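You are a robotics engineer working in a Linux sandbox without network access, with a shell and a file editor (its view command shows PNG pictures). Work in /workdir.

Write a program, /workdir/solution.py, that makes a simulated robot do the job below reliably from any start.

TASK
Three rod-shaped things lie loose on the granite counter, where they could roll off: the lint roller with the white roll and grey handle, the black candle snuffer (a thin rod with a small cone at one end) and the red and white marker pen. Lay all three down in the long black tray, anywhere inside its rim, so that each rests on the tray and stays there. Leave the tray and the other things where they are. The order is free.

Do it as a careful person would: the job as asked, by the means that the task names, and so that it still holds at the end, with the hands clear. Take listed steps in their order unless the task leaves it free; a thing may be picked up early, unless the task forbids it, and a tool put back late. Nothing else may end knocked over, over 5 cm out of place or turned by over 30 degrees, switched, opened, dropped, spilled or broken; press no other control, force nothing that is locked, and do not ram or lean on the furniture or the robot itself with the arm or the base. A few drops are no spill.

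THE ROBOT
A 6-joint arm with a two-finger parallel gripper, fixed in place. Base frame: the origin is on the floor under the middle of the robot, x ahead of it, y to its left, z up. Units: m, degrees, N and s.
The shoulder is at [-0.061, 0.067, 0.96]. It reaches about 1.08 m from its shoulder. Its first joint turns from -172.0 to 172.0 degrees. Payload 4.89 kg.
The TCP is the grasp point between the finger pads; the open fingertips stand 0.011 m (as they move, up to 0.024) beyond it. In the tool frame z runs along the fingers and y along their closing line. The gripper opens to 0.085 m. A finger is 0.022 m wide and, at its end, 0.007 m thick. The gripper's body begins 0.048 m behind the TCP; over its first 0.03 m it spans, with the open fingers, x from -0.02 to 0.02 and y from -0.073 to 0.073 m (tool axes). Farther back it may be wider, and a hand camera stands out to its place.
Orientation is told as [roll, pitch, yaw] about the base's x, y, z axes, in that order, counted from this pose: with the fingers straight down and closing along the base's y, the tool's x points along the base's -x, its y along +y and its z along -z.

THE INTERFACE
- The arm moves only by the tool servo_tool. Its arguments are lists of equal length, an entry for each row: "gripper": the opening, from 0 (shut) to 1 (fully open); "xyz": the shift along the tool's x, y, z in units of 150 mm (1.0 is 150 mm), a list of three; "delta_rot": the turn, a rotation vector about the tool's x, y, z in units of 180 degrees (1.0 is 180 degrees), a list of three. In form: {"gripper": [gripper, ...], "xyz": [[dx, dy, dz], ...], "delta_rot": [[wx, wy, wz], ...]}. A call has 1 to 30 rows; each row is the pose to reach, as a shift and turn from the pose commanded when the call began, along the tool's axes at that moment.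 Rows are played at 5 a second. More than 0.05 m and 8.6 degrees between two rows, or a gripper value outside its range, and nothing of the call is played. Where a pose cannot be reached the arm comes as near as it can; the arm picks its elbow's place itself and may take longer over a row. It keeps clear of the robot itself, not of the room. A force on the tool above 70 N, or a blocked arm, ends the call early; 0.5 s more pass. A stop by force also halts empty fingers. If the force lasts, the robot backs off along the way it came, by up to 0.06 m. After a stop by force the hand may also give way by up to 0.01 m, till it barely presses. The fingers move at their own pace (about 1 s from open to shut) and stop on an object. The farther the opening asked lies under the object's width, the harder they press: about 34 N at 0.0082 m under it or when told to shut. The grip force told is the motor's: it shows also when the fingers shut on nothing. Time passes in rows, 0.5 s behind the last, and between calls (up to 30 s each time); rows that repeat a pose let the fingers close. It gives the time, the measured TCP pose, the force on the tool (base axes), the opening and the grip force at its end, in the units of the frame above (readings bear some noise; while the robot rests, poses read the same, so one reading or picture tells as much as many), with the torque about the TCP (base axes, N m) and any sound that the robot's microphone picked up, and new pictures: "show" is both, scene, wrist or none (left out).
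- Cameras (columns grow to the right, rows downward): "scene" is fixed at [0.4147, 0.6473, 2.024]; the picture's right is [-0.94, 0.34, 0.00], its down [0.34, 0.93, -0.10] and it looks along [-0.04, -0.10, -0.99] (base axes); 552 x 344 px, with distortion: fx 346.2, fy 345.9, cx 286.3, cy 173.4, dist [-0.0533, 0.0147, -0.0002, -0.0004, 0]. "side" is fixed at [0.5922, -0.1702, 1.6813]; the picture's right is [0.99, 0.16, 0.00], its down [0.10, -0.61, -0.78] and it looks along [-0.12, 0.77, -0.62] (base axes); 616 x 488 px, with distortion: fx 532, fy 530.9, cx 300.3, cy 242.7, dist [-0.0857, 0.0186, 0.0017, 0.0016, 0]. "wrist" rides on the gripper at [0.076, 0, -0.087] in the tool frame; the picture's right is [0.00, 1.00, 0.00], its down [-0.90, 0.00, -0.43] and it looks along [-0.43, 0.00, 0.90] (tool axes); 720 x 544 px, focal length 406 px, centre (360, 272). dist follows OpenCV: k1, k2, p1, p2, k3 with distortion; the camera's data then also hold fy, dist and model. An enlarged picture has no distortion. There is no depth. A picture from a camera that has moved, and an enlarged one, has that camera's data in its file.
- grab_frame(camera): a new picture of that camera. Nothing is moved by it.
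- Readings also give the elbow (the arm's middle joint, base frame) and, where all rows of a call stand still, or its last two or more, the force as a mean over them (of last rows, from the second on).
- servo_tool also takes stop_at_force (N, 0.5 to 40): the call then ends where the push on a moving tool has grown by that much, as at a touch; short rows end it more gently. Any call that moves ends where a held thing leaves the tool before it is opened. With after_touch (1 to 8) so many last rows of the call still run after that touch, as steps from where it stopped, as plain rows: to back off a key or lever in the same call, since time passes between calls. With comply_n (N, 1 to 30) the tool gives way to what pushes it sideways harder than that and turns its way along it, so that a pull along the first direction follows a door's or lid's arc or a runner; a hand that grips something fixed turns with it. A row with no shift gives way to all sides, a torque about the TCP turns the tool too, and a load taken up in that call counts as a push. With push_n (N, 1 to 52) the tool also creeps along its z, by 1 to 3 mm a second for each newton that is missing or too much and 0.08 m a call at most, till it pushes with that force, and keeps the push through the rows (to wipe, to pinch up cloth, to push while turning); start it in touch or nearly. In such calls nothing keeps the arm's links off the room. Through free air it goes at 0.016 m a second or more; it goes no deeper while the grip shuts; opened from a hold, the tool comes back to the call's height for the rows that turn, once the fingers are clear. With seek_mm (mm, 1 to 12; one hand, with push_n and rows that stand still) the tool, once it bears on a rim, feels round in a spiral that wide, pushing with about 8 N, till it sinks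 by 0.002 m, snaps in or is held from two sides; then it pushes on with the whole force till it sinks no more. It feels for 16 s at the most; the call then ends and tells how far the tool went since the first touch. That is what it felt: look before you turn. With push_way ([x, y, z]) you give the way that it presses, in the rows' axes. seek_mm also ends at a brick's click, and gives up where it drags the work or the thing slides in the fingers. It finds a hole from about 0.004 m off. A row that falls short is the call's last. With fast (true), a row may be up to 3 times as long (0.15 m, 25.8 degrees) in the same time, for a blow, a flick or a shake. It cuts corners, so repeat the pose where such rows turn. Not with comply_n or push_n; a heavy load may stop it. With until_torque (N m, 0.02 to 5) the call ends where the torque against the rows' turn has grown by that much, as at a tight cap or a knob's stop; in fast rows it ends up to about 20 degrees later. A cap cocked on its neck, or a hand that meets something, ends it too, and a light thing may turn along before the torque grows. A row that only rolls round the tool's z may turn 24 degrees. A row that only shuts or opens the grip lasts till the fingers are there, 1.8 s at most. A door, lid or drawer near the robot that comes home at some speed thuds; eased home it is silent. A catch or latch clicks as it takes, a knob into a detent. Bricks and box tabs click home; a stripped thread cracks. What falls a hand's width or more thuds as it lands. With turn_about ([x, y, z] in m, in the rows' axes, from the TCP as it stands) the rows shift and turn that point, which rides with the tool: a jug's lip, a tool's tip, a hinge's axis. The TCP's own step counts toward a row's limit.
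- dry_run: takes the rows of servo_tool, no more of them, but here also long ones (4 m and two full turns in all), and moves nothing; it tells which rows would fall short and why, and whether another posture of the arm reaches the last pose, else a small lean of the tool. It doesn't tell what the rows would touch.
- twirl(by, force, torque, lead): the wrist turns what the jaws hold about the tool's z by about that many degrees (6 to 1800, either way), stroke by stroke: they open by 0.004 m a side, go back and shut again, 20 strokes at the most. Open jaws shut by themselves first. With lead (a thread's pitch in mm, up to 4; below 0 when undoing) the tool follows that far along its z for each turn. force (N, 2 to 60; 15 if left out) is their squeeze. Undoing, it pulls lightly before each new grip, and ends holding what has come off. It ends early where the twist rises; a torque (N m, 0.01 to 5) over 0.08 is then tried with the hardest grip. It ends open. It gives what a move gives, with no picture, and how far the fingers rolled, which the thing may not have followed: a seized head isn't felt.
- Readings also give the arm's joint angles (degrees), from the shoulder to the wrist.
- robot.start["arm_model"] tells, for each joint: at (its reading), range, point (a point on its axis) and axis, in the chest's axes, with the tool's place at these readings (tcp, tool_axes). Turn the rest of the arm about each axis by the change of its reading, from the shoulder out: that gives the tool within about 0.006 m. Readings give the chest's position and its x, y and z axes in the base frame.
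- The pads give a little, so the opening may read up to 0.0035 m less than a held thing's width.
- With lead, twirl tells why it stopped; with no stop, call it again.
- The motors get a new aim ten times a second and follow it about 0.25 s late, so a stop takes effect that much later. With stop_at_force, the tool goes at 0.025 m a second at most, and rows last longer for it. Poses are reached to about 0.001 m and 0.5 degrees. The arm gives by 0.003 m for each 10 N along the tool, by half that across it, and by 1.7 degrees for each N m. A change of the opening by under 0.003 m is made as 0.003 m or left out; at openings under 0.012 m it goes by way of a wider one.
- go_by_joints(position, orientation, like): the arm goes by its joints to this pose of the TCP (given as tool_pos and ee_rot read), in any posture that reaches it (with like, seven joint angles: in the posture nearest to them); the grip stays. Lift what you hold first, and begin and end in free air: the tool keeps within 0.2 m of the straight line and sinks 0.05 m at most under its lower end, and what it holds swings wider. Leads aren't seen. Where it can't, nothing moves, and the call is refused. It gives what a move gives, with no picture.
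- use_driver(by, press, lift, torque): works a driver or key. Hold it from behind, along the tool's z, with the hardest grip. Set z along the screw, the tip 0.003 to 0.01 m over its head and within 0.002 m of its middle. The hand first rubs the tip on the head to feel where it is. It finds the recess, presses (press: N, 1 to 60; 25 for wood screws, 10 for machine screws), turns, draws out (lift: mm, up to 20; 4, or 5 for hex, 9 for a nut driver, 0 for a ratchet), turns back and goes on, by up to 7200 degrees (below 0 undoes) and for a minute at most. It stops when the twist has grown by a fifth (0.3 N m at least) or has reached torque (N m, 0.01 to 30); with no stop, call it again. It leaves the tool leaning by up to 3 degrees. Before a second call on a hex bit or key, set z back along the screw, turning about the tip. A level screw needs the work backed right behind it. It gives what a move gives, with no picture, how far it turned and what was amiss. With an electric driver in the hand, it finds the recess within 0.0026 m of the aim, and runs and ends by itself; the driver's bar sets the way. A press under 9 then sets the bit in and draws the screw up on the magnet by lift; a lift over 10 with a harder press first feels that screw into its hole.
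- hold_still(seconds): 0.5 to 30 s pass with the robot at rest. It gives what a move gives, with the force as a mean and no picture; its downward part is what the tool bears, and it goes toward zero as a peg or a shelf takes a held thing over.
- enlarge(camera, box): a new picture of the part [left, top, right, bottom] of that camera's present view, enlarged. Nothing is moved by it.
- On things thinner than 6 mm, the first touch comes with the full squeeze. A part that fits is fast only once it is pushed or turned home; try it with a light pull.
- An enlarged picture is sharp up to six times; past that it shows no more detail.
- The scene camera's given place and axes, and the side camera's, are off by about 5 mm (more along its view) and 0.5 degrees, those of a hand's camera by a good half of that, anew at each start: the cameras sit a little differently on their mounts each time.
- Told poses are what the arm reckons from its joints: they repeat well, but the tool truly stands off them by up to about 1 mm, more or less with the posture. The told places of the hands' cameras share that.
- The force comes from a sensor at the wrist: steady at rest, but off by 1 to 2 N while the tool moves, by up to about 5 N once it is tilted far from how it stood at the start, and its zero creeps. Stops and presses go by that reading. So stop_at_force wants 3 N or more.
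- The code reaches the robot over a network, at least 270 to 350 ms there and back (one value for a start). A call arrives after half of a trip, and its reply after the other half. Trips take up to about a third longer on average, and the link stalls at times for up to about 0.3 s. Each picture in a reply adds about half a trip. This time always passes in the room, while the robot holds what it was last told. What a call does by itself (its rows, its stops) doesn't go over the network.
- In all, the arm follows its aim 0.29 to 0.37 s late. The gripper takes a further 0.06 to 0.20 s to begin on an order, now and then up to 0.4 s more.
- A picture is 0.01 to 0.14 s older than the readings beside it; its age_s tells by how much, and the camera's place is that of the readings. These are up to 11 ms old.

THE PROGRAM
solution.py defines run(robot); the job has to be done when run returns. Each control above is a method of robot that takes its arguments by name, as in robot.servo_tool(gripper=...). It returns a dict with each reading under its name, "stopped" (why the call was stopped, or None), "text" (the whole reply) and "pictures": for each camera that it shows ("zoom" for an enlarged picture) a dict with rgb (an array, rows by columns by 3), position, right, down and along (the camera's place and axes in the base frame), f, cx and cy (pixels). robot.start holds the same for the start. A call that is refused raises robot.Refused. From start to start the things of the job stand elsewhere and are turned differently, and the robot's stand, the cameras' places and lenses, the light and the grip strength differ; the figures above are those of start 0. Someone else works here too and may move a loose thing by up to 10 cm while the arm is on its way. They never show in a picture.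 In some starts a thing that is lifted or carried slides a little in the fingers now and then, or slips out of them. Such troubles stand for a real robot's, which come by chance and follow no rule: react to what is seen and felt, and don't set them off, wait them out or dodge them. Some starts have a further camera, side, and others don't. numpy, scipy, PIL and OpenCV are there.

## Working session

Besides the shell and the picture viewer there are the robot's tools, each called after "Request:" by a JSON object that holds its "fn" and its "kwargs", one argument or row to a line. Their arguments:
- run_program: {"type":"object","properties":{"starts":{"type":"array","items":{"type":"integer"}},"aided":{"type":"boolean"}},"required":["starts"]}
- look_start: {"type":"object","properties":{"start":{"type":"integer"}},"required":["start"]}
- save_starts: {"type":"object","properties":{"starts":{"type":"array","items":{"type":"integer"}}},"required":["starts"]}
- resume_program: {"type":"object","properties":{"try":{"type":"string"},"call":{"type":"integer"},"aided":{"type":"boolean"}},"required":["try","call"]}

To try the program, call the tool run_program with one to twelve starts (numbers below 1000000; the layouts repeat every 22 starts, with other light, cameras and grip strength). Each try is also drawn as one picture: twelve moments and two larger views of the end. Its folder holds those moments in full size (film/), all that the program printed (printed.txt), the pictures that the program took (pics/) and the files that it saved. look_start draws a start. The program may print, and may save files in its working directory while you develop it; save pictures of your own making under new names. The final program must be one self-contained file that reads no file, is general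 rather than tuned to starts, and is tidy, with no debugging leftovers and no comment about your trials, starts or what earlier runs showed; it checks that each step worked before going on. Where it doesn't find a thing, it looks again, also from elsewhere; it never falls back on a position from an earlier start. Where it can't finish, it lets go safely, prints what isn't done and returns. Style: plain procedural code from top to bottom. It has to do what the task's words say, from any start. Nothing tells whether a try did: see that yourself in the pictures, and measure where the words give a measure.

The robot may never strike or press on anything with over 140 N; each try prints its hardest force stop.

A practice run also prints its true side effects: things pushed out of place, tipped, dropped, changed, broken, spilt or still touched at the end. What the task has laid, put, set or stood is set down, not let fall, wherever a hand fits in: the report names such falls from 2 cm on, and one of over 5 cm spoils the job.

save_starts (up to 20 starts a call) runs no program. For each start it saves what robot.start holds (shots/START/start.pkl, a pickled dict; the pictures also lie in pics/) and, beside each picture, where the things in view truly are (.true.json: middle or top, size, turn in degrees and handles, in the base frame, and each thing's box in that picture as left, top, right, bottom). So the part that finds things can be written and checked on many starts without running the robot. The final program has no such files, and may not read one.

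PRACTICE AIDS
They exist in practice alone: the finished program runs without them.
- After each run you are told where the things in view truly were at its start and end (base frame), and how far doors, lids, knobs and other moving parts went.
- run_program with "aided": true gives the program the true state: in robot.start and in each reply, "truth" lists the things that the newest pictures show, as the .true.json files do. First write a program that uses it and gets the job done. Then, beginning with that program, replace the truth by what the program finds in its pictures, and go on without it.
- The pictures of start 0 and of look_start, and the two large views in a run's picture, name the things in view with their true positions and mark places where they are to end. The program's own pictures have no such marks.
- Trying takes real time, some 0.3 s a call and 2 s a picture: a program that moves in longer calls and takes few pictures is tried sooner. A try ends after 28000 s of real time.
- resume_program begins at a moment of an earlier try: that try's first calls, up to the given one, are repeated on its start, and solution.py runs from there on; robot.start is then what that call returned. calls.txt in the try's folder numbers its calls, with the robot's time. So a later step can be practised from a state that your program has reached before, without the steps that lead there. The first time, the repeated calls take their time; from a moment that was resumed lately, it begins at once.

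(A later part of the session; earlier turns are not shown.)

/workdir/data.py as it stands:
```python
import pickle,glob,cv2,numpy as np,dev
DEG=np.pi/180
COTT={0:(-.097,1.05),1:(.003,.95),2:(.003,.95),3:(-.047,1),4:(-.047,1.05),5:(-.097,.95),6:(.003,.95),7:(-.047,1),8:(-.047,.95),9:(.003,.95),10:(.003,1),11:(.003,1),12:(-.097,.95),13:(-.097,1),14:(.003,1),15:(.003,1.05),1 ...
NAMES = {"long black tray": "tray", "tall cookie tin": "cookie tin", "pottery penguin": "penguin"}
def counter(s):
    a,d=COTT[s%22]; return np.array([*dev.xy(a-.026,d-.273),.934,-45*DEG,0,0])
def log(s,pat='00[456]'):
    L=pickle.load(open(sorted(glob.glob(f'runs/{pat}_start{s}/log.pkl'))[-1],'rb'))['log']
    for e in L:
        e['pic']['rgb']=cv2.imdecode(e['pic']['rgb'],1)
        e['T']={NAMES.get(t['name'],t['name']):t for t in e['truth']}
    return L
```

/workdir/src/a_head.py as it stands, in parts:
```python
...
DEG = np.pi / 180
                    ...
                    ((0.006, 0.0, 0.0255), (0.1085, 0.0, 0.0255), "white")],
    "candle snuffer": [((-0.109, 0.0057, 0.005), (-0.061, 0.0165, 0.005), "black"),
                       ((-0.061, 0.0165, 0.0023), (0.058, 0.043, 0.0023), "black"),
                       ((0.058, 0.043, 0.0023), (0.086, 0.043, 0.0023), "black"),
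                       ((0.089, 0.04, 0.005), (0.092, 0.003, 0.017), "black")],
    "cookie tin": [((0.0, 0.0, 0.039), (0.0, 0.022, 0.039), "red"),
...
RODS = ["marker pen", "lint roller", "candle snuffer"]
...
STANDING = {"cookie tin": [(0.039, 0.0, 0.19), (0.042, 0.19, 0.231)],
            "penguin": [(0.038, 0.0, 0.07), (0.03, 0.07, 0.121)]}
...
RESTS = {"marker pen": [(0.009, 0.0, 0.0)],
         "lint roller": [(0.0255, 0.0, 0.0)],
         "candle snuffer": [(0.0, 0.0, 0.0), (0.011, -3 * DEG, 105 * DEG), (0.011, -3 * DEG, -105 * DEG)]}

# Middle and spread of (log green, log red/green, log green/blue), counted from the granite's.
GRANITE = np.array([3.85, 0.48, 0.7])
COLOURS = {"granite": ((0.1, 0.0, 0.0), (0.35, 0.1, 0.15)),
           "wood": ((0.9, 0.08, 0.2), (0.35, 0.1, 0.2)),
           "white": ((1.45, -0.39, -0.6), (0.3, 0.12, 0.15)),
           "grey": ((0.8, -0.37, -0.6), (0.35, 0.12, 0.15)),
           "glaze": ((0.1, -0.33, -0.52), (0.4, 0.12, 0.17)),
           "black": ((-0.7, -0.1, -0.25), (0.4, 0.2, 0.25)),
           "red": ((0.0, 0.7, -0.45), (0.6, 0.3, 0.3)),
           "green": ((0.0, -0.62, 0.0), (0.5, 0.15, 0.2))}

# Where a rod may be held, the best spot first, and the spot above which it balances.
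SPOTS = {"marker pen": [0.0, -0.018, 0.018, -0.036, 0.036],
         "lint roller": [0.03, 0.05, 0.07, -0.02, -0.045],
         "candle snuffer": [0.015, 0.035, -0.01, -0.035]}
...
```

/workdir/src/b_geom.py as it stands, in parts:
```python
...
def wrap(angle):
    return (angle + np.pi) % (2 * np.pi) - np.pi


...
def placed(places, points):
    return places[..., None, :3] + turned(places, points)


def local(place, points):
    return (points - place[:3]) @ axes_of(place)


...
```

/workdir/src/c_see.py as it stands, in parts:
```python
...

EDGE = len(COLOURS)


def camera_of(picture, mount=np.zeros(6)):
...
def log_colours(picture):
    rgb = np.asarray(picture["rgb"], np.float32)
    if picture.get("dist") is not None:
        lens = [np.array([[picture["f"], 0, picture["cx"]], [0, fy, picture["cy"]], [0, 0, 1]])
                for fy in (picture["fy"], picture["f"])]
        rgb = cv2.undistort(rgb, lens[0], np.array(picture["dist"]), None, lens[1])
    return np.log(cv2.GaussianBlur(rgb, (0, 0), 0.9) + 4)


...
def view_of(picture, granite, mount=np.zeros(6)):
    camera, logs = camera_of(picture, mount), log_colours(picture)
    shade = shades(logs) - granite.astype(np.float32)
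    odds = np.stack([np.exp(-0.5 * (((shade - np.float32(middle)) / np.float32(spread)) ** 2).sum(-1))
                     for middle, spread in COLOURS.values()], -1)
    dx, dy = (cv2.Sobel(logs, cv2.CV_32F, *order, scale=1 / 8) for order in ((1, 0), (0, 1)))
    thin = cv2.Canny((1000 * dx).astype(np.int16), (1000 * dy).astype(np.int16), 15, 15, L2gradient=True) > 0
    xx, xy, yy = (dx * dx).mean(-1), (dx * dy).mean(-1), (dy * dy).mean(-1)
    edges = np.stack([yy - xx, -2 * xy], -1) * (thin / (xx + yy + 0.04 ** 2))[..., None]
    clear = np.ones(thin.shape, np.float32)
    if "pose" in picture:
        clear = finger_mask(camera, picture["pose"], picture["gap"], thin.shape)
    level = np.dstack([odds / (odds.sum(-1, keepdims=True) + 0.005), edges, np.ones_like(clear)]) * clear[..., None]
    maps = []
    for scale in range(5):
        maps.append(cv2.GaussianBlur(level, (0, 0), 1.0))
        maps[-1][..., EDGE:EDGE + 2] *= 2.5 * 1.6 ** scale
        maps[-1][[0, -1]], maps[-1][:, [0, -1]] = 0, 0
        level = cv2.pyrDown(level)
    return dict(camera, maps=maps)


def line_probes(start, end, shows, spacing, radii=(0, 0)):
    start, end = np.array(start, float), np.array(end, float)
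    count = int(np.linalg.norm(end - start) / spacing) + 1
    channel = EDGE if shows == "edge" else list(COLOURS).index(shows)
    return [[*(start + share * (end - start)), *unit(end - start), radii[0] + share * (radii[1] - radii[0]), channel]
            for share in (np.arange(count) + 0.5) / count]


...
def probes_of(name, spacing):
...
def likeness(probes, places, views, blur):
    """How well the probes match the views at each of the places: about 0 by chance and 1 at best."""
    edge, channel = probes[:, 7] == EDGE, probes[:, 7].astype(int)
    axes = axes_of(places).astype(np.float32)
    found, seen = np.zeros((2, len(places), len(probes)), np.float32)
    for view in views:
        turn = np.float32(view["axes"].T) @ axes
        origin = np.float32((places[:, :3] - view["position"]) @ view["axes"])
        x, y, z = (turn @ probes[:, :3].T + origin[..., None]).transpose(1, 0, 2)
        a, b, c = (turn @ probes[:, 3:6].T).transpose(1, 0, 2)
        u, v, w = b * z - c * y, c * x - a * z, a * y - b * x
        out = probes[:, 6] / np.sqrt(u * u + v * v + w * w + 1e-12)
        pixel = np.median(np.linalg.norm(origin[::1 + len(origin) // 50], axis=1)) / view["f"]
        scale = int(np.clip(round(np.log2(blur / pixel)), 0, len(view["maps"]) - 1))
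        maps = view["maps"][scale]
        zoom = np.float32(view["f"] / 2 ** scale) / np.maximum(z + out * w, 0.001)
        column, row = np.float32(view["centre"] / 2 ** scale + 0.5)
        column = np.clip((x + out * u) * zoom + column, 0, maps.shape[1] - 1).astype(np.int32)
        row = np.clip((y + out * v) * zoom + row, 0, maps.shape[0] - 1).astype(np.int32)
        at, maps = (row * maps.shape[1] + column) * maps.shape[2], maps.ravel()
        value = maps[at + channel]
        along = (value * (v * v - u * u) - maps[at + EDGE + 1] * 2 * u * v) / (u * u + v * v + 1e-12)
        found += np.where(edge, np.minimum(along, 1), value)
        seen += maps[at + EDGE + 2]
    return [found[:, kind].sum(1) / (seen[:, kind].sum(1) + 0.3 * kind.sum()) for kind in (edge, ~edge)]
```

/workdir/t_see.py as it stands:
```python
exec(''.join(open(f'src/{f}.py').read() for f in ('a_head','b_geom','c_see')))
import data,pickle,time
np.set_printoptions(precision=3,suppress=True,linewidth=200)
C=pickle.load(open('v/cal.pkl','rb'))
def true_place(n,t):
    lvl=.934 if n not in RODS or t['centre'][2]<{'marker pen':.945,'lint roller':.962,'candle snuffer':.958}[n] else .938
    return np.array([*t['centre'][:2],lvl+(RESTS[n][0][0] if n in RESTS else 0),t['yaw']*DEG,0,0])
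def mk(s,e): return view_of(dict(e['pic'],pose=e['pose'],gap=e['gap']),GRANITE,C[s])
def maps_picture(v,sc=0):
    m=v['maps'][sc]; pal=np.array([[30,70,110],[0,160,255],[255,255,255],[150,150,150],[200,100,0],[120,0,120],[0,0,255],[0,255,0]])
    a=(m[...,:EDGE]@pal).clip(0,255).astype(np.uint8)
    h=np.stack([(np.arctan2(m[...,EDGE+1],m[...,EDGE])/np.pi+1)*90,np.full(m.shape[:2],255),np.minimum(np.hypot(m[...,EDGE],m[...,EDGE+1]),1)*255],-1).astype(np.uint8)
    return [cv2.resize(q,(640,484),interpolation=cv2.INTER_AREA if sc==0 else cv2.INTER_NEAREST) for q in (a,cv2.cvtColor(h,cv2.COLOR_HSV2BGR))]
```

View /workdir/v/a.png

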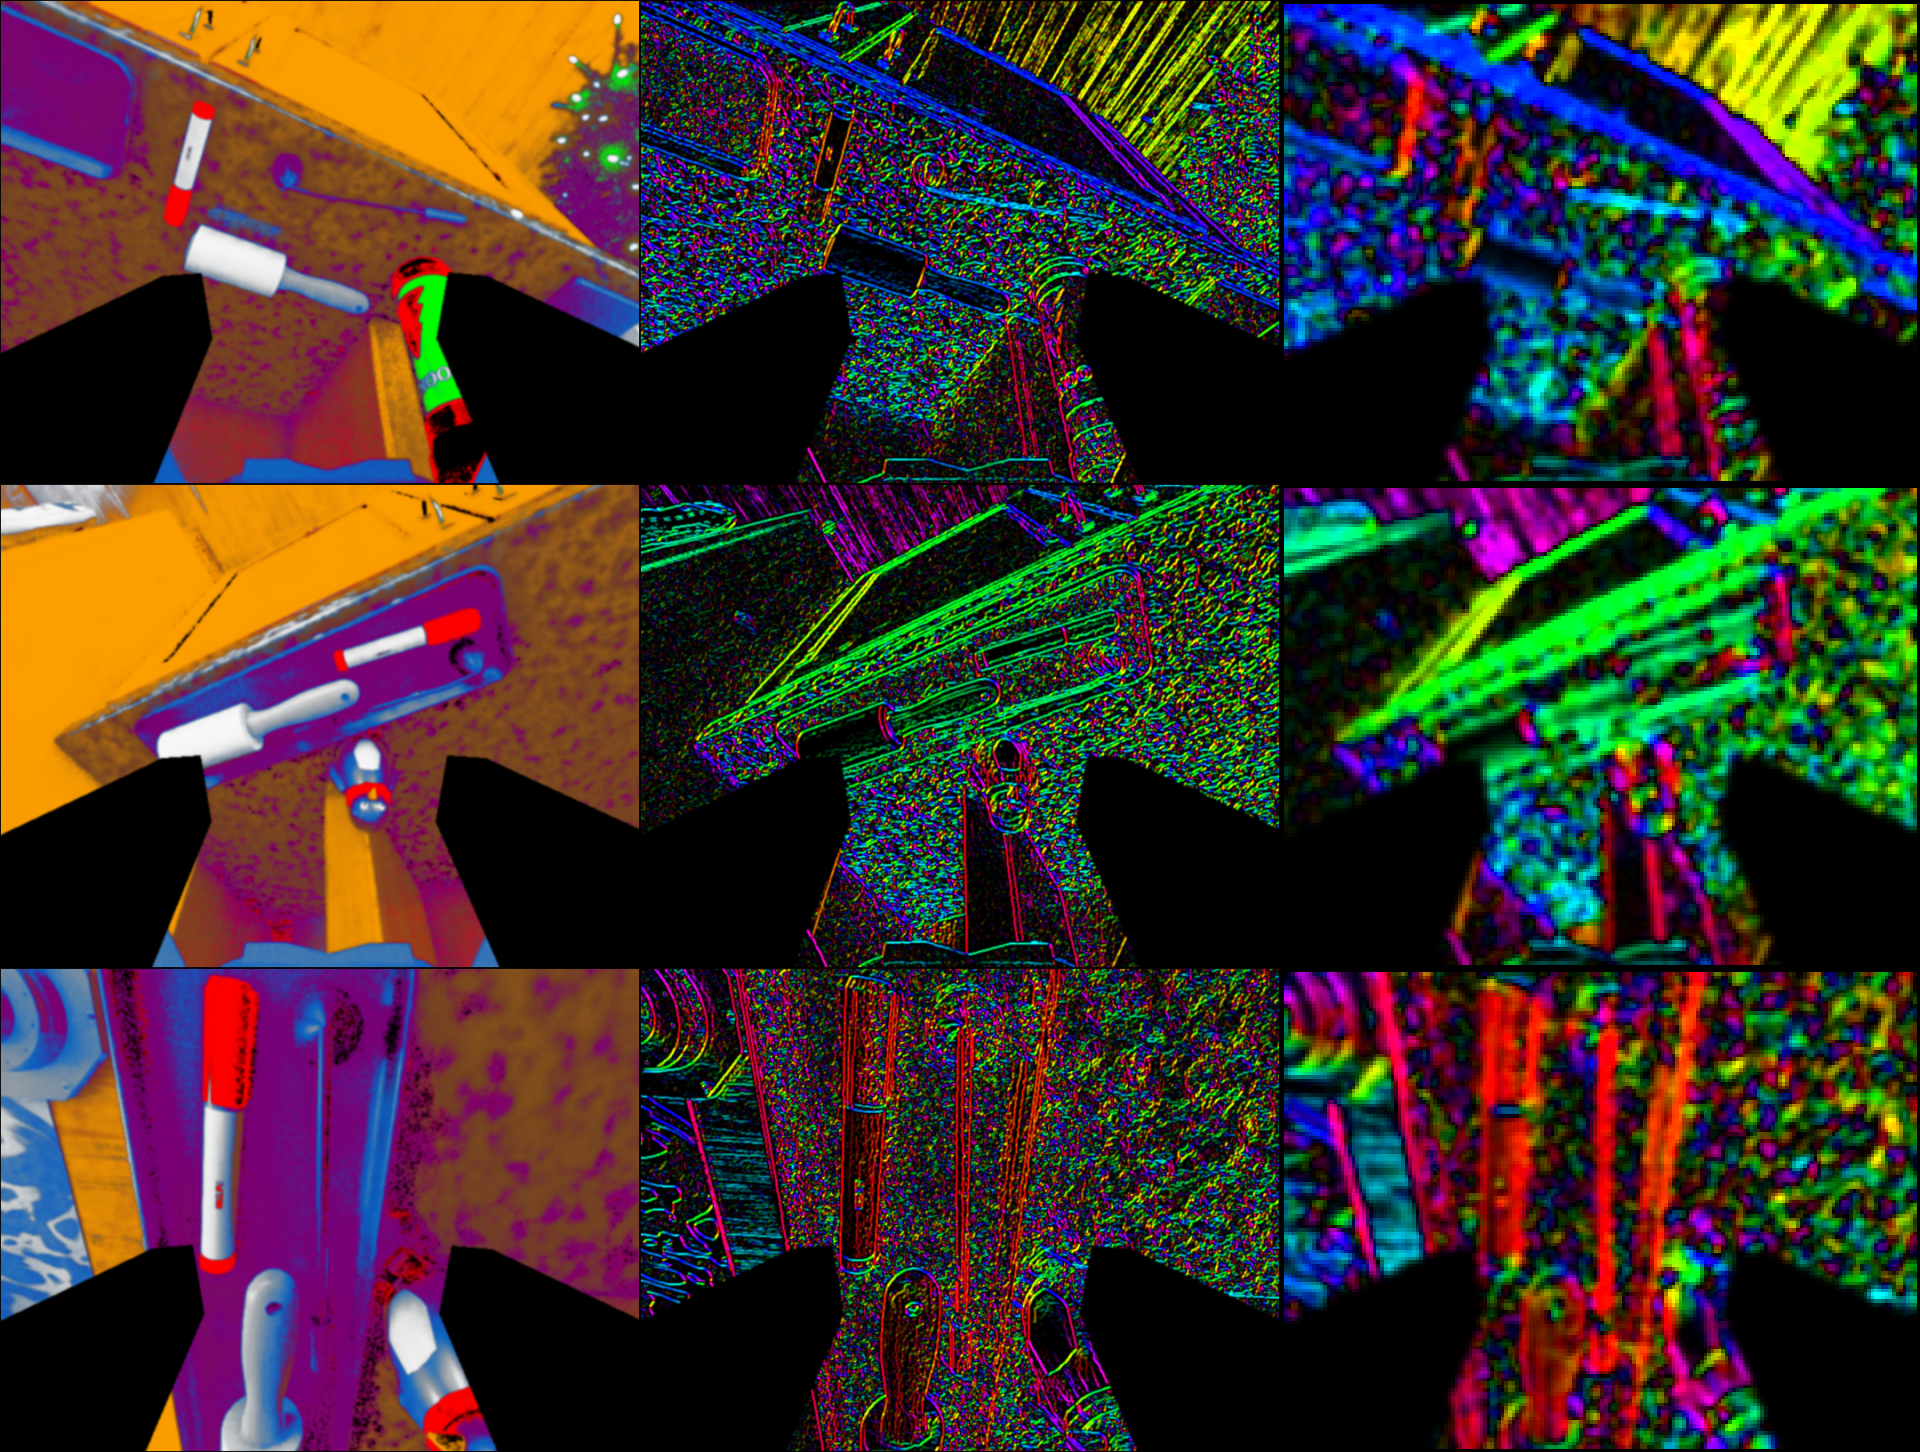

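```bash
cd /workdir && python - <<'E'
h=open('src/a_head.py').read()
a=h.index("# Middle and spread"); b=h.index("# Where a rod may be held")
h=h[:a]+'''# Middle and spread of (log green, log red/green, log green/blue), counted from the granite's.
GRANITE = np.array([3.95, 0.44, 0.58])
COLOURS = {"granite": ((0.1, 0.0, 0.0), (0.33, 0.1, 0.15)),
           "wood": ((0.85, 0.09, 0.24), (0.33, 0.1, 0.2)),
           "white": ((1.35, -0.35, -0.5), (0.3, 0.12, 0.15)),
           "grey": ((0.75, -0.33, -0.5), (0.33, 0.12, 0.15)),
           "glaze": ((0.05, -0.3, -0.42), (0.35, 0.12, 0.15)),
           "black": ((-0.6, -0.1, -0.22), (0.35, 0.17, 0.22)),
           "red": ((0.0, 0.65, -0.38), (0.55, 0.25, 0.25)),
           "green": ((0.0, -0.55, 0.0), (0.45, 0.15, 0.2))}
CHANNELS = [*COLOURS, "dark", "edge"]
EDGE = CHANNELS.index("edge")

'''+h[b:]
h=h.replace('0.005), "black")','0.005), "glaze")').replace('0.0023), "black")','0.0023), "dark")').replace('0.017), "black")','0.017), "dark")')
open('src/a_head.py','w').write(h)
c=open('src/c_see.py').read()
c=c.replace("\nEDGE = len(COLOURS)\n","")
c=c.replace('''    channel = EDGE if shows == "edge" else list(COLOURS).index(shows)
''','').replace("radii[0]), channel]","radii[0]), CHANNELS.index(shows)]")
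c=c.replace("0.9) + 4)","0.9) + 10)").replace("0.04 ** 2","0.05 ** 2")
c=c.replace("    level = np.dstack([odds / (odds.sum(-1, keepdims=True) + 0.005), edges,","""    around = cv2.medianBlur((40 * logs[..., 0]).astype(np.uint8), 91) / np.float32(40)
    dark = np.clip((around - logs[..., 0]) / 0.3, 0, 1)
    level = np.dstack([odds / (odds.sum(-1, keepdims=True) + 0.005), dark, edges,""")
c=c.replace("    return [found[:, kind].sum(1) / (seen[:, kind].sum(1) + 0.3 * kind.sum()) for kind in (edge, ~edge)]","""    return sum(found[:, kind].sum(1) / (seen[:, kind].sum(1) + 0.3 * kind.sum()) for kind in (edge, ~edge))


def best_apart(places, scores, count, apart):
    \"\"\"The best of the places, no two of them nearer to each other than this.\"\"\"
    order, chosen = np.argsort(-scores)[:60 * count], []
    ends = placed(places[order], [[-0.08, 0, 0], [0.08, 0, 0.03]])
    free = np.ones(len(order), bool)
    while free.any() and len(chosen) < count:
        chosen.append(free.argmax())
        free &= np.linalg.norm(ends - ends[chosen[-1]], axis=-1).max(-1) > apart
    return places[order[chosen]]


def climb(name, places, views, freedom, stages):
    \"\"\"Improve the places by ever smaller random steps; gives the best one and its likeness.\"\"\"
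    random = np.random.default_rng(0)
    for blur, count in stages:
        probes = probes_of(name, 0.006 + 1.5 * blur)
        places = best_apart(places, likeness(probes, places, views, blur), count, 2 * blur)
        for size in np.repeat([1.2, 0.7, 0.35], 1 + np.count_nonzero(freedom) // 4) * blur:
            steps = size * np.array(freedom) * random.normal(size=(30, 6))
            steps[0] = 0
            tries = np.concatenate([placed(places, steps[:, :3]), places[:, None, 3:] + steps[:, 3:]], -1)
            tries[..., 2] = places[:, None, 2] + steps[:, 2]
            scores = likeness(probes, tries.reshape(-1, 6), views, blur).reshape(len(places), -1)
            places = tries[np.arange(len(places)), scores.argmax(1)]
    return places[scores.max(1).argmax()], scores.max()


def spread_over(frame, xs, ys, yaws, rest=(0, 0, 0)):
    \"\"\"Places at all these coordinates and yaws of the frame, resting on it in this way.\"\"\"
    x, y, yaw = np.reshape(np.meshgrid(xs, ys, yaws), (3, -1))
    return np.c_[placed(frame, np.c_[x, y, 0 * x + rest[0]]), frame[3] + yaw, np.tile(rest[1:], (len(x), 1))]


def search(name, places, views, count=40):
    \"\"\"The most promising of a great many places.\"\"\"
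    probes = probes_of(name, 0.04)
    scores = [likeness(probes, places[i:i + 2000], views, 0.008) for i in range(0, len(places), 2000)]
    return best_apart(places, np.concatenate(scores), count, 0.02)
""")
open('src/c_see.py','w').write(c)
E
sed -i 's/\[0,255,0\]\])/[0,255,0],[0,0,0]])/' t_see.py
cat > w11.py <<'E'
exec(open('t_see.py').read())
import sys
ST=[(.008,40),(.004,12),(.002,4),(.001,2)]
for s in map(int,sys.argv[1:]):
    L=data.log(s); c=data.counter(s); V=[mk(s,e) for e in L[:3]]; T={}
    for e in L[:3]: T.update(e['T'])
    t=time.time()
    c0=c+[.01,-.01,0,.02,0,0]
    p,sc=climb('counter',search('counter',spread_over(c0,np.arange(-.3,.3,.01),np.arange(-.04,.041,.01),np.arange(-4,5)*DEG),V),V,[1,1,0,2,0,0],ST)
    out=f'{s:2d} ctr {sc:.2f} {local(c,p[:3])[:2]*1000} {(p[3]-c[3])/DEG:.1f}'
    for n in ['tray',*STANDING,*RODS]:
        yaws=[0] if n in STANDING else np.arange(0,180 if n=='tray' else 360,10)*DEG
        G=spread_over(c,np.arange(-.42,.55,.014),np.arange(0,.42,.014),yaws,RESTS.get(n,[(0,0,0)])[0])
        p,sc=climb(n,search(n,G,V),V,[1,1,0,0 if n in STANDING else 6 if n=='tray' else 12,0,0],ST)
        tp=true_place(n,T[n]); e=local(tp,p[:3])[:2]*1000; dy=wrap(p[3]-tp[3])
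        if n=='tray': dy=wrap(2*dy)/2
        out+=f' | {n[:4]} {sc:.2f} {e[0]:.1f} {e[1]:.1f} '+('' if n in STANDING else f'{dy/DEG:.1f}')
    print(out,f'{time.time()-t:.1f}s',flush=True)
E
export OMP_NUM_THREADS=1 OPENBLAS_NUM_THREADS=1; python w11.py 0 1 2 3 4 5 6 7 8 9 10 > v/o1 & python w11.py 11 12 13 14 15 16 17 18 19 20 21 > v/o2; wait; cat v/o1 v/o2
```

```text
 0 ctr 0.75 [-9.666 -4.401] -1.4 | tray 1.06 1.7 1.2 0.2 | cook 0.49 -29.5 19.2  | peng 0.60 1.2 1.2  | mark 1.31 -1.6 1.1 -0.6 | lint 1.04 0.6 -0.8 -0.2 | cand 1.07 1.5 -0.7 -0.0 2.4s
 1 ctr 0.68 [-7.026 -3.653] -1.1 | tray 1.06 0.5 -0.2 -0.1 | cook 0.50 12.1 -19.2  | peng 0.62 1.7 2.0  | mark 1.32 -1.3 0.2 0.7 | lint 0.96 0.0 0.9 -0.6 | cand 1.13 1.0 -1.0 0.1 2.4s
 2 ctr 0.73 [-2.28  -7.225] -0.4 | tray 1.05 0.9 1.0 -0.1 | cook 0.50 10.0 -15.0  | peng 0.64 0.5 1.7  | mark 1.28 -0.4 1.7 0.1 | lint 1.04 -0.2 -0.6 0.2 | cand 1.15 0.3 -1.4 0.2 2.2s
 3 ctr 0.69 [-4.579 -1.264] -0.7 | tray 1.09 0.2 -0.4 0.7 | cook 0.36 12.7 -17.2  | peng 0.60 -1.1 -0.2  | mark 1.03 -1.3 -0.2 0.8 | lint 0.69 0.4 -2.1 -0.5 | cand 1.14 1.8 0.4 -0.3 2.3s
 4 ctr 0.70 [-0.553 -7.969] -0.3 | tray 1.04 1.5 1.5 -0.1 | cook 0.49 -31.3 22.2  | peng 0.59 0.7 1.4  | mark 1.27 -1.5 1.6 -0.0 | lint 1.03 0.5 -1.5 0.1 | cand 1.07 0.0 -0.8 0.5 2.3s
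 5 ctr 0.80 [1.512 1.946] 0.1 | tray 0.99 -0.7 0.9 0.1 | cook 0.50 -12.4 8.5  | peng 0.62 0.9 2.1  | mark 1.27 -1.5 1.8 -0.3 | lint 0.80 -1.1 0.4 0.9 | cand 1.16 1.4 -0.9 0.1 2.4s
 6 ctr 0.82 [-0.062 -8.09 ] -0.2 | tray 1.04 2.4 0.5 -0.1 | cook 0.48 -30.3 21.1  | peng 0.61 1.3 -0.3  | mark 1.24 -1.8 1.4 0.1 | lint 0.88 -0.6 0.1 -0.5 | cand 1.18 0.5 0.9 -0.1 2.3s
 7 ctr 0.80 [ 0.16  -8.361] -0.0 | tray 1.01 1.3 1.5 0.2 | cook 0.50 10.1 -15.4  | peng 0.62 0.1 0.3  | mark 1.38 -0.1 2.0 -0.5 | lint 1.00 1.4 0.9 -0.6 | cand 1.16 0.6 -1.3 0.2 2.4s
 8 ctr 0.77 [-2.329 -8.309] -0.0 | tray 1.05 3.3 1.6 0.2 | cook 0.51 -28.7 21.2  | peng 0.63 1.6 2.2  | mark 1.34 0.8 0.5 0.1 | lint 1.03 -0.1 1.2 -0.3 | cand 1.15 2.8 -0.7 0.4 2.4s
 9 ctr 0.76 [ 1.094 -7.557] 0.0 | tray 1.03 -1.4 1.2 0.1 | cook 0.49 -13.2 7.5  | peng 0.63 0.9 1.1  | mark 1.22 -1.2 1.6 0.7 | lint 0.90 4.1 0.4 -0.4 | cand 1.16 1.0 -0.9 -0.2 2.5s
10 ctr 0.79 [-5.331 -3.944] -1.1 | tray 1.06 -0.1 0.6 -0.0 | cook 0.51 -29.5 20.6  | peng 0.61 2.0 0.8  | mark 1.27 -0.4 0.3 0.8 | lint 1.04 0.6 1.2 -0.9 | cand 1.08 1.3 -1.6 -0.0 2.4s
11 ctr 0.81 [ 3.105 -2.168] 0.8 | tray 1.06 1.7 0.8 -0.0 | cook 0.52 12.5 -17.8  | peng 0.62 0.3 1.4  | mark 1.34 -1.2 2.2 -0.3 | lint 0.70 -1.0 0.6 0.3 | cand 1.20 1.7 0.7 0.3 2.3s
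12 ctr 0.69 [-6.791 -2.272] -1.0 | tray 1.05 1.7 1.5 -0.1 | cook 0.49 -29.2 21.5  | peng 0.59 0.8 1.6  | mark 1.18 -0.7 2.0 0.4 | lint 1.03 0.3 -0.5 -0.4 | cand 1.18 -0.1 -0.3 -0.0 2.4s
13 ctr 0.61 [-10.398  -5.967] -1.6 | tray 1.01 0.3 0.1 -0.1 | cook 0.50 -29.2 19.5  | peng 0.61 1.9 0.7  | mark 1.10 -1.9 0.7 0.1 | lint 1.01 1.5 -2.7 -0.9 | cand 1.11 3.1 -1.2 0.2 2.1s
14 ctr 0.75 [-13.769  -5.462] -1.7 | tray 1.02 1.4 2.4 0.1 | cook 0.49 -12.8 8.8  | peng 0.65 1.0 1.9  | mark 1.20 -1.2 1.4 0.3 | lint 1.07 0.3 -1.4 -0.7 | cand 1.21 0.2 -1.2 0.1 2.4s
15 ctr 0.77 [-14.106  -6.13 ] -1.9 | tray 1.03 1.9 1.6 0.0 | cook 0.50 -31.2 21.0  | peng 0.61 0.7 0.5  | mark 1.15 -1.5 0.9 0.1 | lint 1.00 0.8 -1.9 0.4 | cand 1.08 1.0 -1.3 0.6 2.3s
16 ctr 0.74 [-2.638 -8.079] -0.5 | tray 1.02 1.0 0.9 -0.2 | cook 0.50 -31.6 21.5  | peng 0.66 0.4 1.1  | mark 1.26 -1.7 2.1 0.3 | lint 1.05 -0.4 -1.1 -0.3 | cand 1.19 0.4 -1.6 0.5 2.4s
17 ctr 0.71 [-10.087  -5.313] -1.2 | tray 1.00 1.3 0.6 0.0 | cook 0.50 -31.6 20.2  | peng 0.65 0.7 1.7  | mark 1.32 -0.1 2.4 0.1 | lint 1.10 3.2 1.3 0.7 | cand 1.11 -0.2 -1.2 0.1 2.3s
18 ctr 0.74 [ 1.337 -8.629] -0.0 | tray 1.02 0.6 0.5 -0.1 | cook 0.49 -31.1 20.3  | peng 0.61 1.2 0.5  | mark 1.09 -2.4 2.2 0.6 | lint 0.84 2.4 -0.5 -1.0 | cand 1.10 0.3 -2.5 0.4 2.4s
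19 ctr 0.72 [ 0.751 -8.731] -0.1 | tray 1.01 1.7 -0.3 0.1 | cook 0.50 -31.1 21.0  | peng 0.59 0.2 1.2  | mark 1.13 -2.7 2.4 0.1 | lint 1.04 0.3 -3.2 -0.5 | cand 1.06 0.2 -2.2 0.7 2.5s
20 ctr 0.72 [-2.301 -7.937] -0.6 | tray 1.05 2.0 1.2 0.1 | cook 0.52 -30.1 21.0  | peng 0.60 0.5 1.9  | mark 1.33 -0.7 1.6 -0.2 | lint 1.05 0.2 -0.4 -0.0 | cand 1.12 0.1 -0.7 -0.1 2.5s
21 ctr 0.76 [-11.615  -4.947] -1.5 | tray 1.06 2.2 1.0 -0.1 | cook 0.51 -30.2 19.9  | peng 0.63 1.4 1.3  | mark 1.41 -0.3 0.7 -0.3 | lint 1.07 0.6 -1.2 -0.2 | cand 1.15 1.2 -0.8 0.0 2.3s
```

```bash
cd /workdir && ls && cat src/a_head.py && cat src/b_geom.py
```

```text
data.py
dev.py
m1.py
m2.py
mont.py
pics
runs
shots
solution.py
src
src_v1
start0
summ.py
t_plan.py
t_see.py
v
w1.py
w10.py
w11.py
w2.py
w3.py
w4.py
w5.py
w6.py
w7.py
w8.py
w9.py
"""Lay the lint roller, the candle snuffer and the marker pen in the long black tray.

Lengths are in metres and angles in radians, in the base frame.
The place of a thing is (x, y, z, yaw, tilt, roll about its length).
The pose of the hand is (x, y, z, yaw, roll, pitch): the fingers start straight down and are
turned about the vertical, then about the line across the jaws, then about their closing line.
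A grip is (spot along the thing, yaw of the hand against the thing, roll, pitch, set-back of the
TCP behind the thing's axis).
"""
import itertools

import cv2
import numpy as np
from scipy.optimize import least_squares
from scipy.spatial.transform import Rotation

DEG = np.pi / 180
UP = np.array([0.0, 0.0, 1.0])

# ---------------------------------------------------------------- sizes

FINGERS_DOWN = np.diag([-1.0, 1.0, -1.0])
FULL_GAP = 0.085
SHOULDER = np.array([0.06, 0.0, 0.96])
UPPER_ARM, FOREARM, WRIST_LINK, WRIST_SIDE, ARM_SIDE, HAND_LENGTH = 0.425, 0.392, 0.1, 0.127, 0.134, 0.242

COUNTER_Z = 0.934
TRAY_FLOOR = 0.004
TRAY_RIM = 0.022
TRAY_OUTER = np.array([0.2, 0.06])
TRAY_INNER = np.array([0.193, 0.053])

# Boxes (x0, x1, y0, y1, z0, z1) from the middle of the counter's front edge; y runs to the back.
BAY, POST, SHELF_FRONT, BACK_WALL, SIDE_WALL = 0.271, 0.043, 0.204, 0.509, 0.584
FURNITURE = [(-1.0, 1.0, 0.0, 0.6, -0.9, -0.015),
             (-1.0, 1.0, SHELF_FRONT, 0.6, 0.335, 1.2),
             (-1.0, -BAY, SHELF_FRONT, 0.6, 0.0, 1.2),
             (BAY, BAY + 0.06, SHELF_FRONT, 0.6, 0.0, 1.2),
             (BAY, 1.0, SHELF_FRONT, 0.6, 0.3, 1.2),
             (SIDE_WALL - 0.07, 1.0, SHELF_FRONT, 0.6, 0.0, 1.2),
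             (-1.0, 1.0, BACK_WALL, 0.6, 0.0, 1.2),
             (SIDE_WALL, 1.0, -0.27, 0.6, -0.9, 1.2),
             (-1.0, -0.455, 0.02, 0.6, 0.0, 1.2)]

# Round parts: (along, height, radius) at either end, and the colour.
PARTS = {
    "marker pen": [((-0.0675, 0.0, 0.0085), (-0.059, 0.0, 0.0085), "red"),
                   ((-0.059, 0.0, 0.0085), (0.02, 0.0, 0.0085), "white"),
                   ((0.022, 0.0, 0.009), (0.0675, 0.0, 0.009), "red")],
    "lint roller": [((-0.1085, 0.0, 0.0135), (0.006, 0.0, 0.0125), "grey"),
                    ((0.006, 0.0, 0.0255), (0.1085, 0.0, 0.0255), "white")],
    "candle snuffer": [((-0.109, 0.0057, 0.005), (-0.061, 0.0165, 0.005), "glaze"),
                       ((-0.061, 0.0165, 0.0023), (0.058, 0.043, 0.0023), "dark"),
                       ((0.058, 0.043, 0.0023), (0.086, 0.043, 0.0023), "dark"),
                       ((0.089, 0.04, 0.005), (0.092, 0.003, 0.017), "dark")],
    "cookie tin": [((0.0, 0.0, 0.039), (0.0, 0.022, 0.039), "red"),
                   ((0.0, 0.022, 0.039), (0.0, 0.165, 0.039), "green"),
                   ((0.0, 0.165, 0.04), (0.0, 0.231, 0.042), "red")],
    "penguin": [((0.0, 0.015, 0.028), (0.0, 0.06, 0.03), "glaze"),
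                ((0.0, 0.075, 0.023), (0.0, 0.082, 0.023), "red"),
                ((0.0, 0.092, 0.021), (0.0, 0.108, 0.02), "glaze")],
}
RODS = ["marker pen", "lint roller", "candle snuffer"]
# The room that a standing thing takes up, as cylinders (radius, bottom, top).
STANDING = {"cookie tin": [(0.039, 0.0, 0.19), (0.042, 0.19, 0.231)],
            "penguin": [(0.038, 0.0, 0.07), (0.03, 0.07, 0.121)]}
# The ways in which a rod rests on level ground: (height of its origin, tilt, roll).
RESTS = {"marker pen": [(0.009, 0.0, 0.0)],
         "lint roller": [(0.0255, 0.0, 0.0)],
         "candle snuffer": [(0.0, 0.0, 0.0), (0.011, -3 * DEG, 105 * DEG), (0.011, -3 * DEG, -105 * DEG)]}

# Middle and spread of (log green, log red/green, log green/blue), counted from the granite's.
GRANITE = np.array([3.95, 0.44, 0.58])
COLOURS = {"granite": ((0.1, 0.0, 0.0), (0.33, 0.1, 0.15)),
           "wood": ((0.85, 0.09, 0.24), (0.33, 0.1, 0.2)),
           "white": ((1.35, -0.35, -0.5), (0.3, 0.12, 0.15)),
           "grey": ((0.75, -0.33, -0.5), (0.33, 0.12, 0.15)),
           "glaze": ((0.05, -0.3, -0.42), (0.35, 0.12, 0.15)),
           "black": ((-0.6, -0.1, -0.22), (0.35, 0.17, 0.22)),
           "red": ((0.0, 0.65, -0.38), (0.55, 0.25, 0.25)),
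           "green": ((0.0, -0.55, 0.0), (0.45, 0.15, 0.2))}
CHANNELS = [*COLOURS, "dark", "edge"]
EDGE = CHANNELS.index("edge")

# Where a rod may be held, the best spot first, and the spot above which it balances.
SPOTS = {"marker pen": [0.0, -0.018, 0.018, -0.036, 0.036],
         "lint roller": [0.03, 0.05, 0.07, -0.02, -0.045],
         "candle snuffer": [0.015, 0.035, -0.01, -0.035]}

TIP_CLEARANCE = 0.002
LEAST_ROOM = 0.002
AMPLE_ROOM = 0.015
HOVER = 0.09
ROLLS = np.arange(-42, 43, 7) * DEG
PITCHES = np.arange(-40, 41, 10) * DEG
CARRY_HEIGHTS = (0.036, 0.05, 0.068, 0.095)
NO_WAY = 50.0

# ---------------------------------------------------------------- geometry


def wrap(angle):
    return (angle + np.pi) % (2 * np.pi) - np.pi


def unit(vectors):
    return vectors / np.maximum(np.linalg.norm(vectors, axis=-1, keepdims=True), 1e-9)


def axes_of(places):
    return Rotation.from_euler("ZYX", places[..., 3:]).as_matrix()


def turned(places, vectors):
    """Vectors (m, 3) of a thing's own frame, in the base frame for the place or each of the places."""
    return np.asarray(vectors, float) @ axes_of(places).swapaxes(-1, -2)


def placed(places, points):
    return places[..., None, :3] + turned(places, points)


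def local(place, points):
    return (points - place[:3]) @ axes_of(place)


def tool_axes(poses):
    return Rotation.from_euler("ZXY", poses[..., 3:]).as_matrix() @ FINGERS_DOWN


def backed_off(poses, distance):
    moved = np.array(poses)
    moved[..., :3] -= distance * tool_axes(poses)[..., 2]
    return moved


def raised(poses, height):
    return poses + np.array([0, 0, height, 0, 0, 0])


def parts_of(name):
    """The thing's parts as (start, end, start radius, end radius, colour) in its own frame."""
    return [(np.array([start[0], 0, start[1]]), np.array([end[0], 0, end[1]]), start[2], end[2], colour)
            for start, end, colour in PARTS[name]]


def balls_of(name):
    """Rows (x, y, z, radius) that fill the thing, in its own frame."""
    rows = []
    for start, end, first, last, _ in parts_of(name):
        length = np.linalg.norm(end - start)
        inset = min(0.6 * min(first, last) / length, 0.5)
        for share in np.linspace(inset, 1 - min(0.6 * last / length, 0.5), int(length / 0.016) + 2):
            rows.append([*(start + share * (end - start)), first + share * (last - first)])
    return np.array(rows)


def axis_at(name, spot):
    """The point on the rod's axis at this spot, the axis' direction and the radius there."""
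    for start, end, first, last, _ in parts_of(name):
        if spot <= end[0]:
            share = (spot - start[0]) / (end[0] - start[0])
            return start + share * (end - start), unit(end - start), first + share * (last - first)


# ---------------------------------------------------------------- room to move
# An obstacle is an upright prism: (x, y, yaw, half length, half width, rounding, bottom, top).


def box_prisms(place, boxes):
    rows = []
    for x0, x1, y0, y1, z0, z1 in boxes:
        x, y, z = placed(place, [[(x0 + x1) / 2, (y0 + y1) / 2, 0]])[0]
        rows.append([x, y, place[3], (x1 - x0) / 2, (y1 - y0) / 2, 0, z + z0, z + z1])
    return rows


def prisms_of(name, place):
    if name == "counter":
        return box_prisms(place, FURNITURE)
    if name == "tray":
        (a, b), (c, d) = TRAY_OUTER, TRAY_INNER
        walls = [(-a, a, d, b), (-a, a, -b, -d), (c, a, -b, b), (-a, -c, -b, b)]
        corners = [(*sorted([i * (c - 0.005), i * a]), *sorted([j * (d - 0.005), j * b]))
                   for i in (-1, 1) for j in (-1, 1)]
        return box_prisms(place, [(*wall, 0, TRAY_RIM) for wall in walls + corners])
    if name in STANDING:
        return [[*place[:2], 0, 0, 0, radius, COUNTER_Z + bottom, COUNTER_Z + top]
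                for radius, bottom, top in STANDING[name]]
    rows = []
    for start, end, first, last, _ in parts_of(name):
        (x0, y0, z0), (x1, y1, z1) = placed(place, [start, end])
        radius, length = max(first, last), np.hypot(x1 - x0, y1 - y0)
        if length > abs(z1 - z0):
            shape = [length / 2, radius, 0, COUNTER_Z, max(z0, z1) + radius]
        else:
            shape = [0, 0, radius, COUNTER_Z, max(z0, z1) + first]
        rows.append([(x0 + x1) / 2, (y0 + y1) / 2, np.arctan2(y1 - y0, x1 - x0), *shape])
    return rows


def obstacles(world, without=()):
    return [row for name, place in world.items() if name not in without for row in prisms_of(name, place)]


def room(balls, prisms):
    """The least distance between the balls (n, m, 4) and the prisms, for each of the n cases."""
    x, y, z, radius = np.moveaxis(balls.astype(np.float32), -1, 0).copy()
    least = np.full(x.shape, 1.0, np.float32)
    for px, py, yaw, length, width, rounding, bottom, top in np.array(prisms, np.float32):
        cos, sin = np.cos(yaw), np.sin(yaw)
        along = np.maximum(abs((x - px) * cos + (y - py) * sin) - length, 0)
        across = np.maximum(abs((y - py) * cos - (x - px) * sin) - width, 0)
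        flat = np.maximum(np.sqrt(along ** 2 + across ** 2) - rounding, 0)
        high = np.maximum(np.maximum(bottom - z, z - top), 0)
        np.minimum(least, flat ** 2 + high ** 2, out=least)
    return (np.sqrt(least) - radius).min(-1)


def tip_depth(gap):
    """How far the fingertips stand beyond the TCP at this opening."""
    return 0.024 - 0.013 * ((gap - 0.009) / 0.076) ** 2


def tip_drop(poses, gap):
    """How far the lowest corner of the fingertips lies under the TCP."""
    x, y, z = tool_axes(poses)[..., 2, :].T
    return 0.011 * abs(x) + (gap / 2 + 0.007) * abs(y) - tip_depth(gap) * z


def finger_balls(gap):
    """Rows (x, y, z, radius) that cover the fingers, in the tool frame."""
    finger = [(0.007, 0.0035, 0.004, 0.0045), (0.0055, 0.006, 0.015, 0.007),
              (0.004, 0.008, 0.03, 0.009), (0.004, 0.016, 0.05, 0.017)]
    return np.array([[i * x, j * (gap / 2 + out), tip_depth(gap) - back, radius]
                     for x, out, back, radius in finger for i in (-1, 1) for j in (-1, 1)])


def hand_balls(gap):
    """Rows (x, y, z, radius) that cover the knuckles, the palm, the camera and the wrist."""
    knuckle = 0.032 + 0.5 * gap / 2
    return np.array([[0, knuckle, -0.055, 0.024], [0, -knuckle, -0.055, 0.024],
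                     [0, 0.046, -0.085, 0.026], [0, -0.046, -0.085, 0.026], [0, 0, -0.08, 0.04],
                     [0.081, 0, -0.097, 0.032], [0.05, 0, -0.105, 0.02], [-0.04, 0, -0.11, 0.024],
                     *[[0, 0, -back, 0.05] for back in (0.115, 0.15, 0.185, 0.22, 0.25, 0.27)]])


def on_hand(poses, balls):
    centres = poses[:, None, :3] + balls[:, :3] @ tool_axes(poses).transpose(0, 2, 1)
    return np.concatenate([centres, np.broadcast_to(balls[:, 3:], (len(poses), len(balls), 1))], -1)


def arm_at(poses):
    """Balls that cover the arm at these poses, and how well the joints stay inside their ranges."""
    axes = tool_axes(poses)
    wrist = poses[:, :3] - HAND_LENGTH * axes[..., 2]
    x, y, _ = (wrist - SHOULDER).T
    bearing = np.arctan2(y, x) - np.arcsin(np.minimum(ARM_SIDE / np.hypot(x, y), 1))
    left = np.stack([-np.sin(bearing), np.cos(bearing), 0 * bearing], -1)
    link = unit(np.cross(axes[..., 2], left))
    bend = wrist - WRIST_LINK * link
    end = bend - WRIST_SIDE * left
    span = np.linalg.norm(end - SHOULDER, axis=-1, keepdims=True)
    out = (end - SHOULDER) / span
    along = np.minimum((span ** 2 + UPPER_ARM ** 2 - FOREARM ** 2) / (2 * span), UPPER_ARM)
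    elbow = SHOULDER + along * out + np.sqrt(UPPER_ARM ** 2 - along ** 2) * np.cross(out, left)
    centres = [wrist - 0.05 * link, bend, bend - 0.025 * link, bend - 0.06 * left, end, end - 0.025 * left]
    centres += [end + share * (elbow - end) for share in (0.15, 0.3, 0.5, 0.75)]
    balls = np.concatenate([np.stack(centres, 1), np.full((len(poses), len(centres), 1), 0.055)], -1)
    twist = np.arctan2((link * axes[..., 1]).sum(-1), -(link * axes[..., 0]).sum(-1))
    twist = wrap(twist - bearing + poses[:, 3]) + bearing - poses[:, 3]
    slack = np.minimum(0.5 * (UPPER_ARM + FOREARM - 0.005 - span[:, 0]), 0.05 * (165 * DEG - abs(twist)))
    return balls, slack


def robot_room(poses, gap, prisms, load=None):
    """The room that the robot has at each pose; load holds the balls of what it carries."""
    arm, slack = arm_at(poses)
    hand = np.vstack([finger_balls(gap), hand_balls(gap)] + ([] if load is None else [load]))
    return np.minimum(room(np.concatenate([on_hand(poses, hand), arm], 1), prisms), slack)


def tightness(distance):
    """A cost that is zero with ample room and grows as the room shrinks."""
    return 4 * np.maximum(1 - distance / AMPLE_ROOM, 0) ** 2
```

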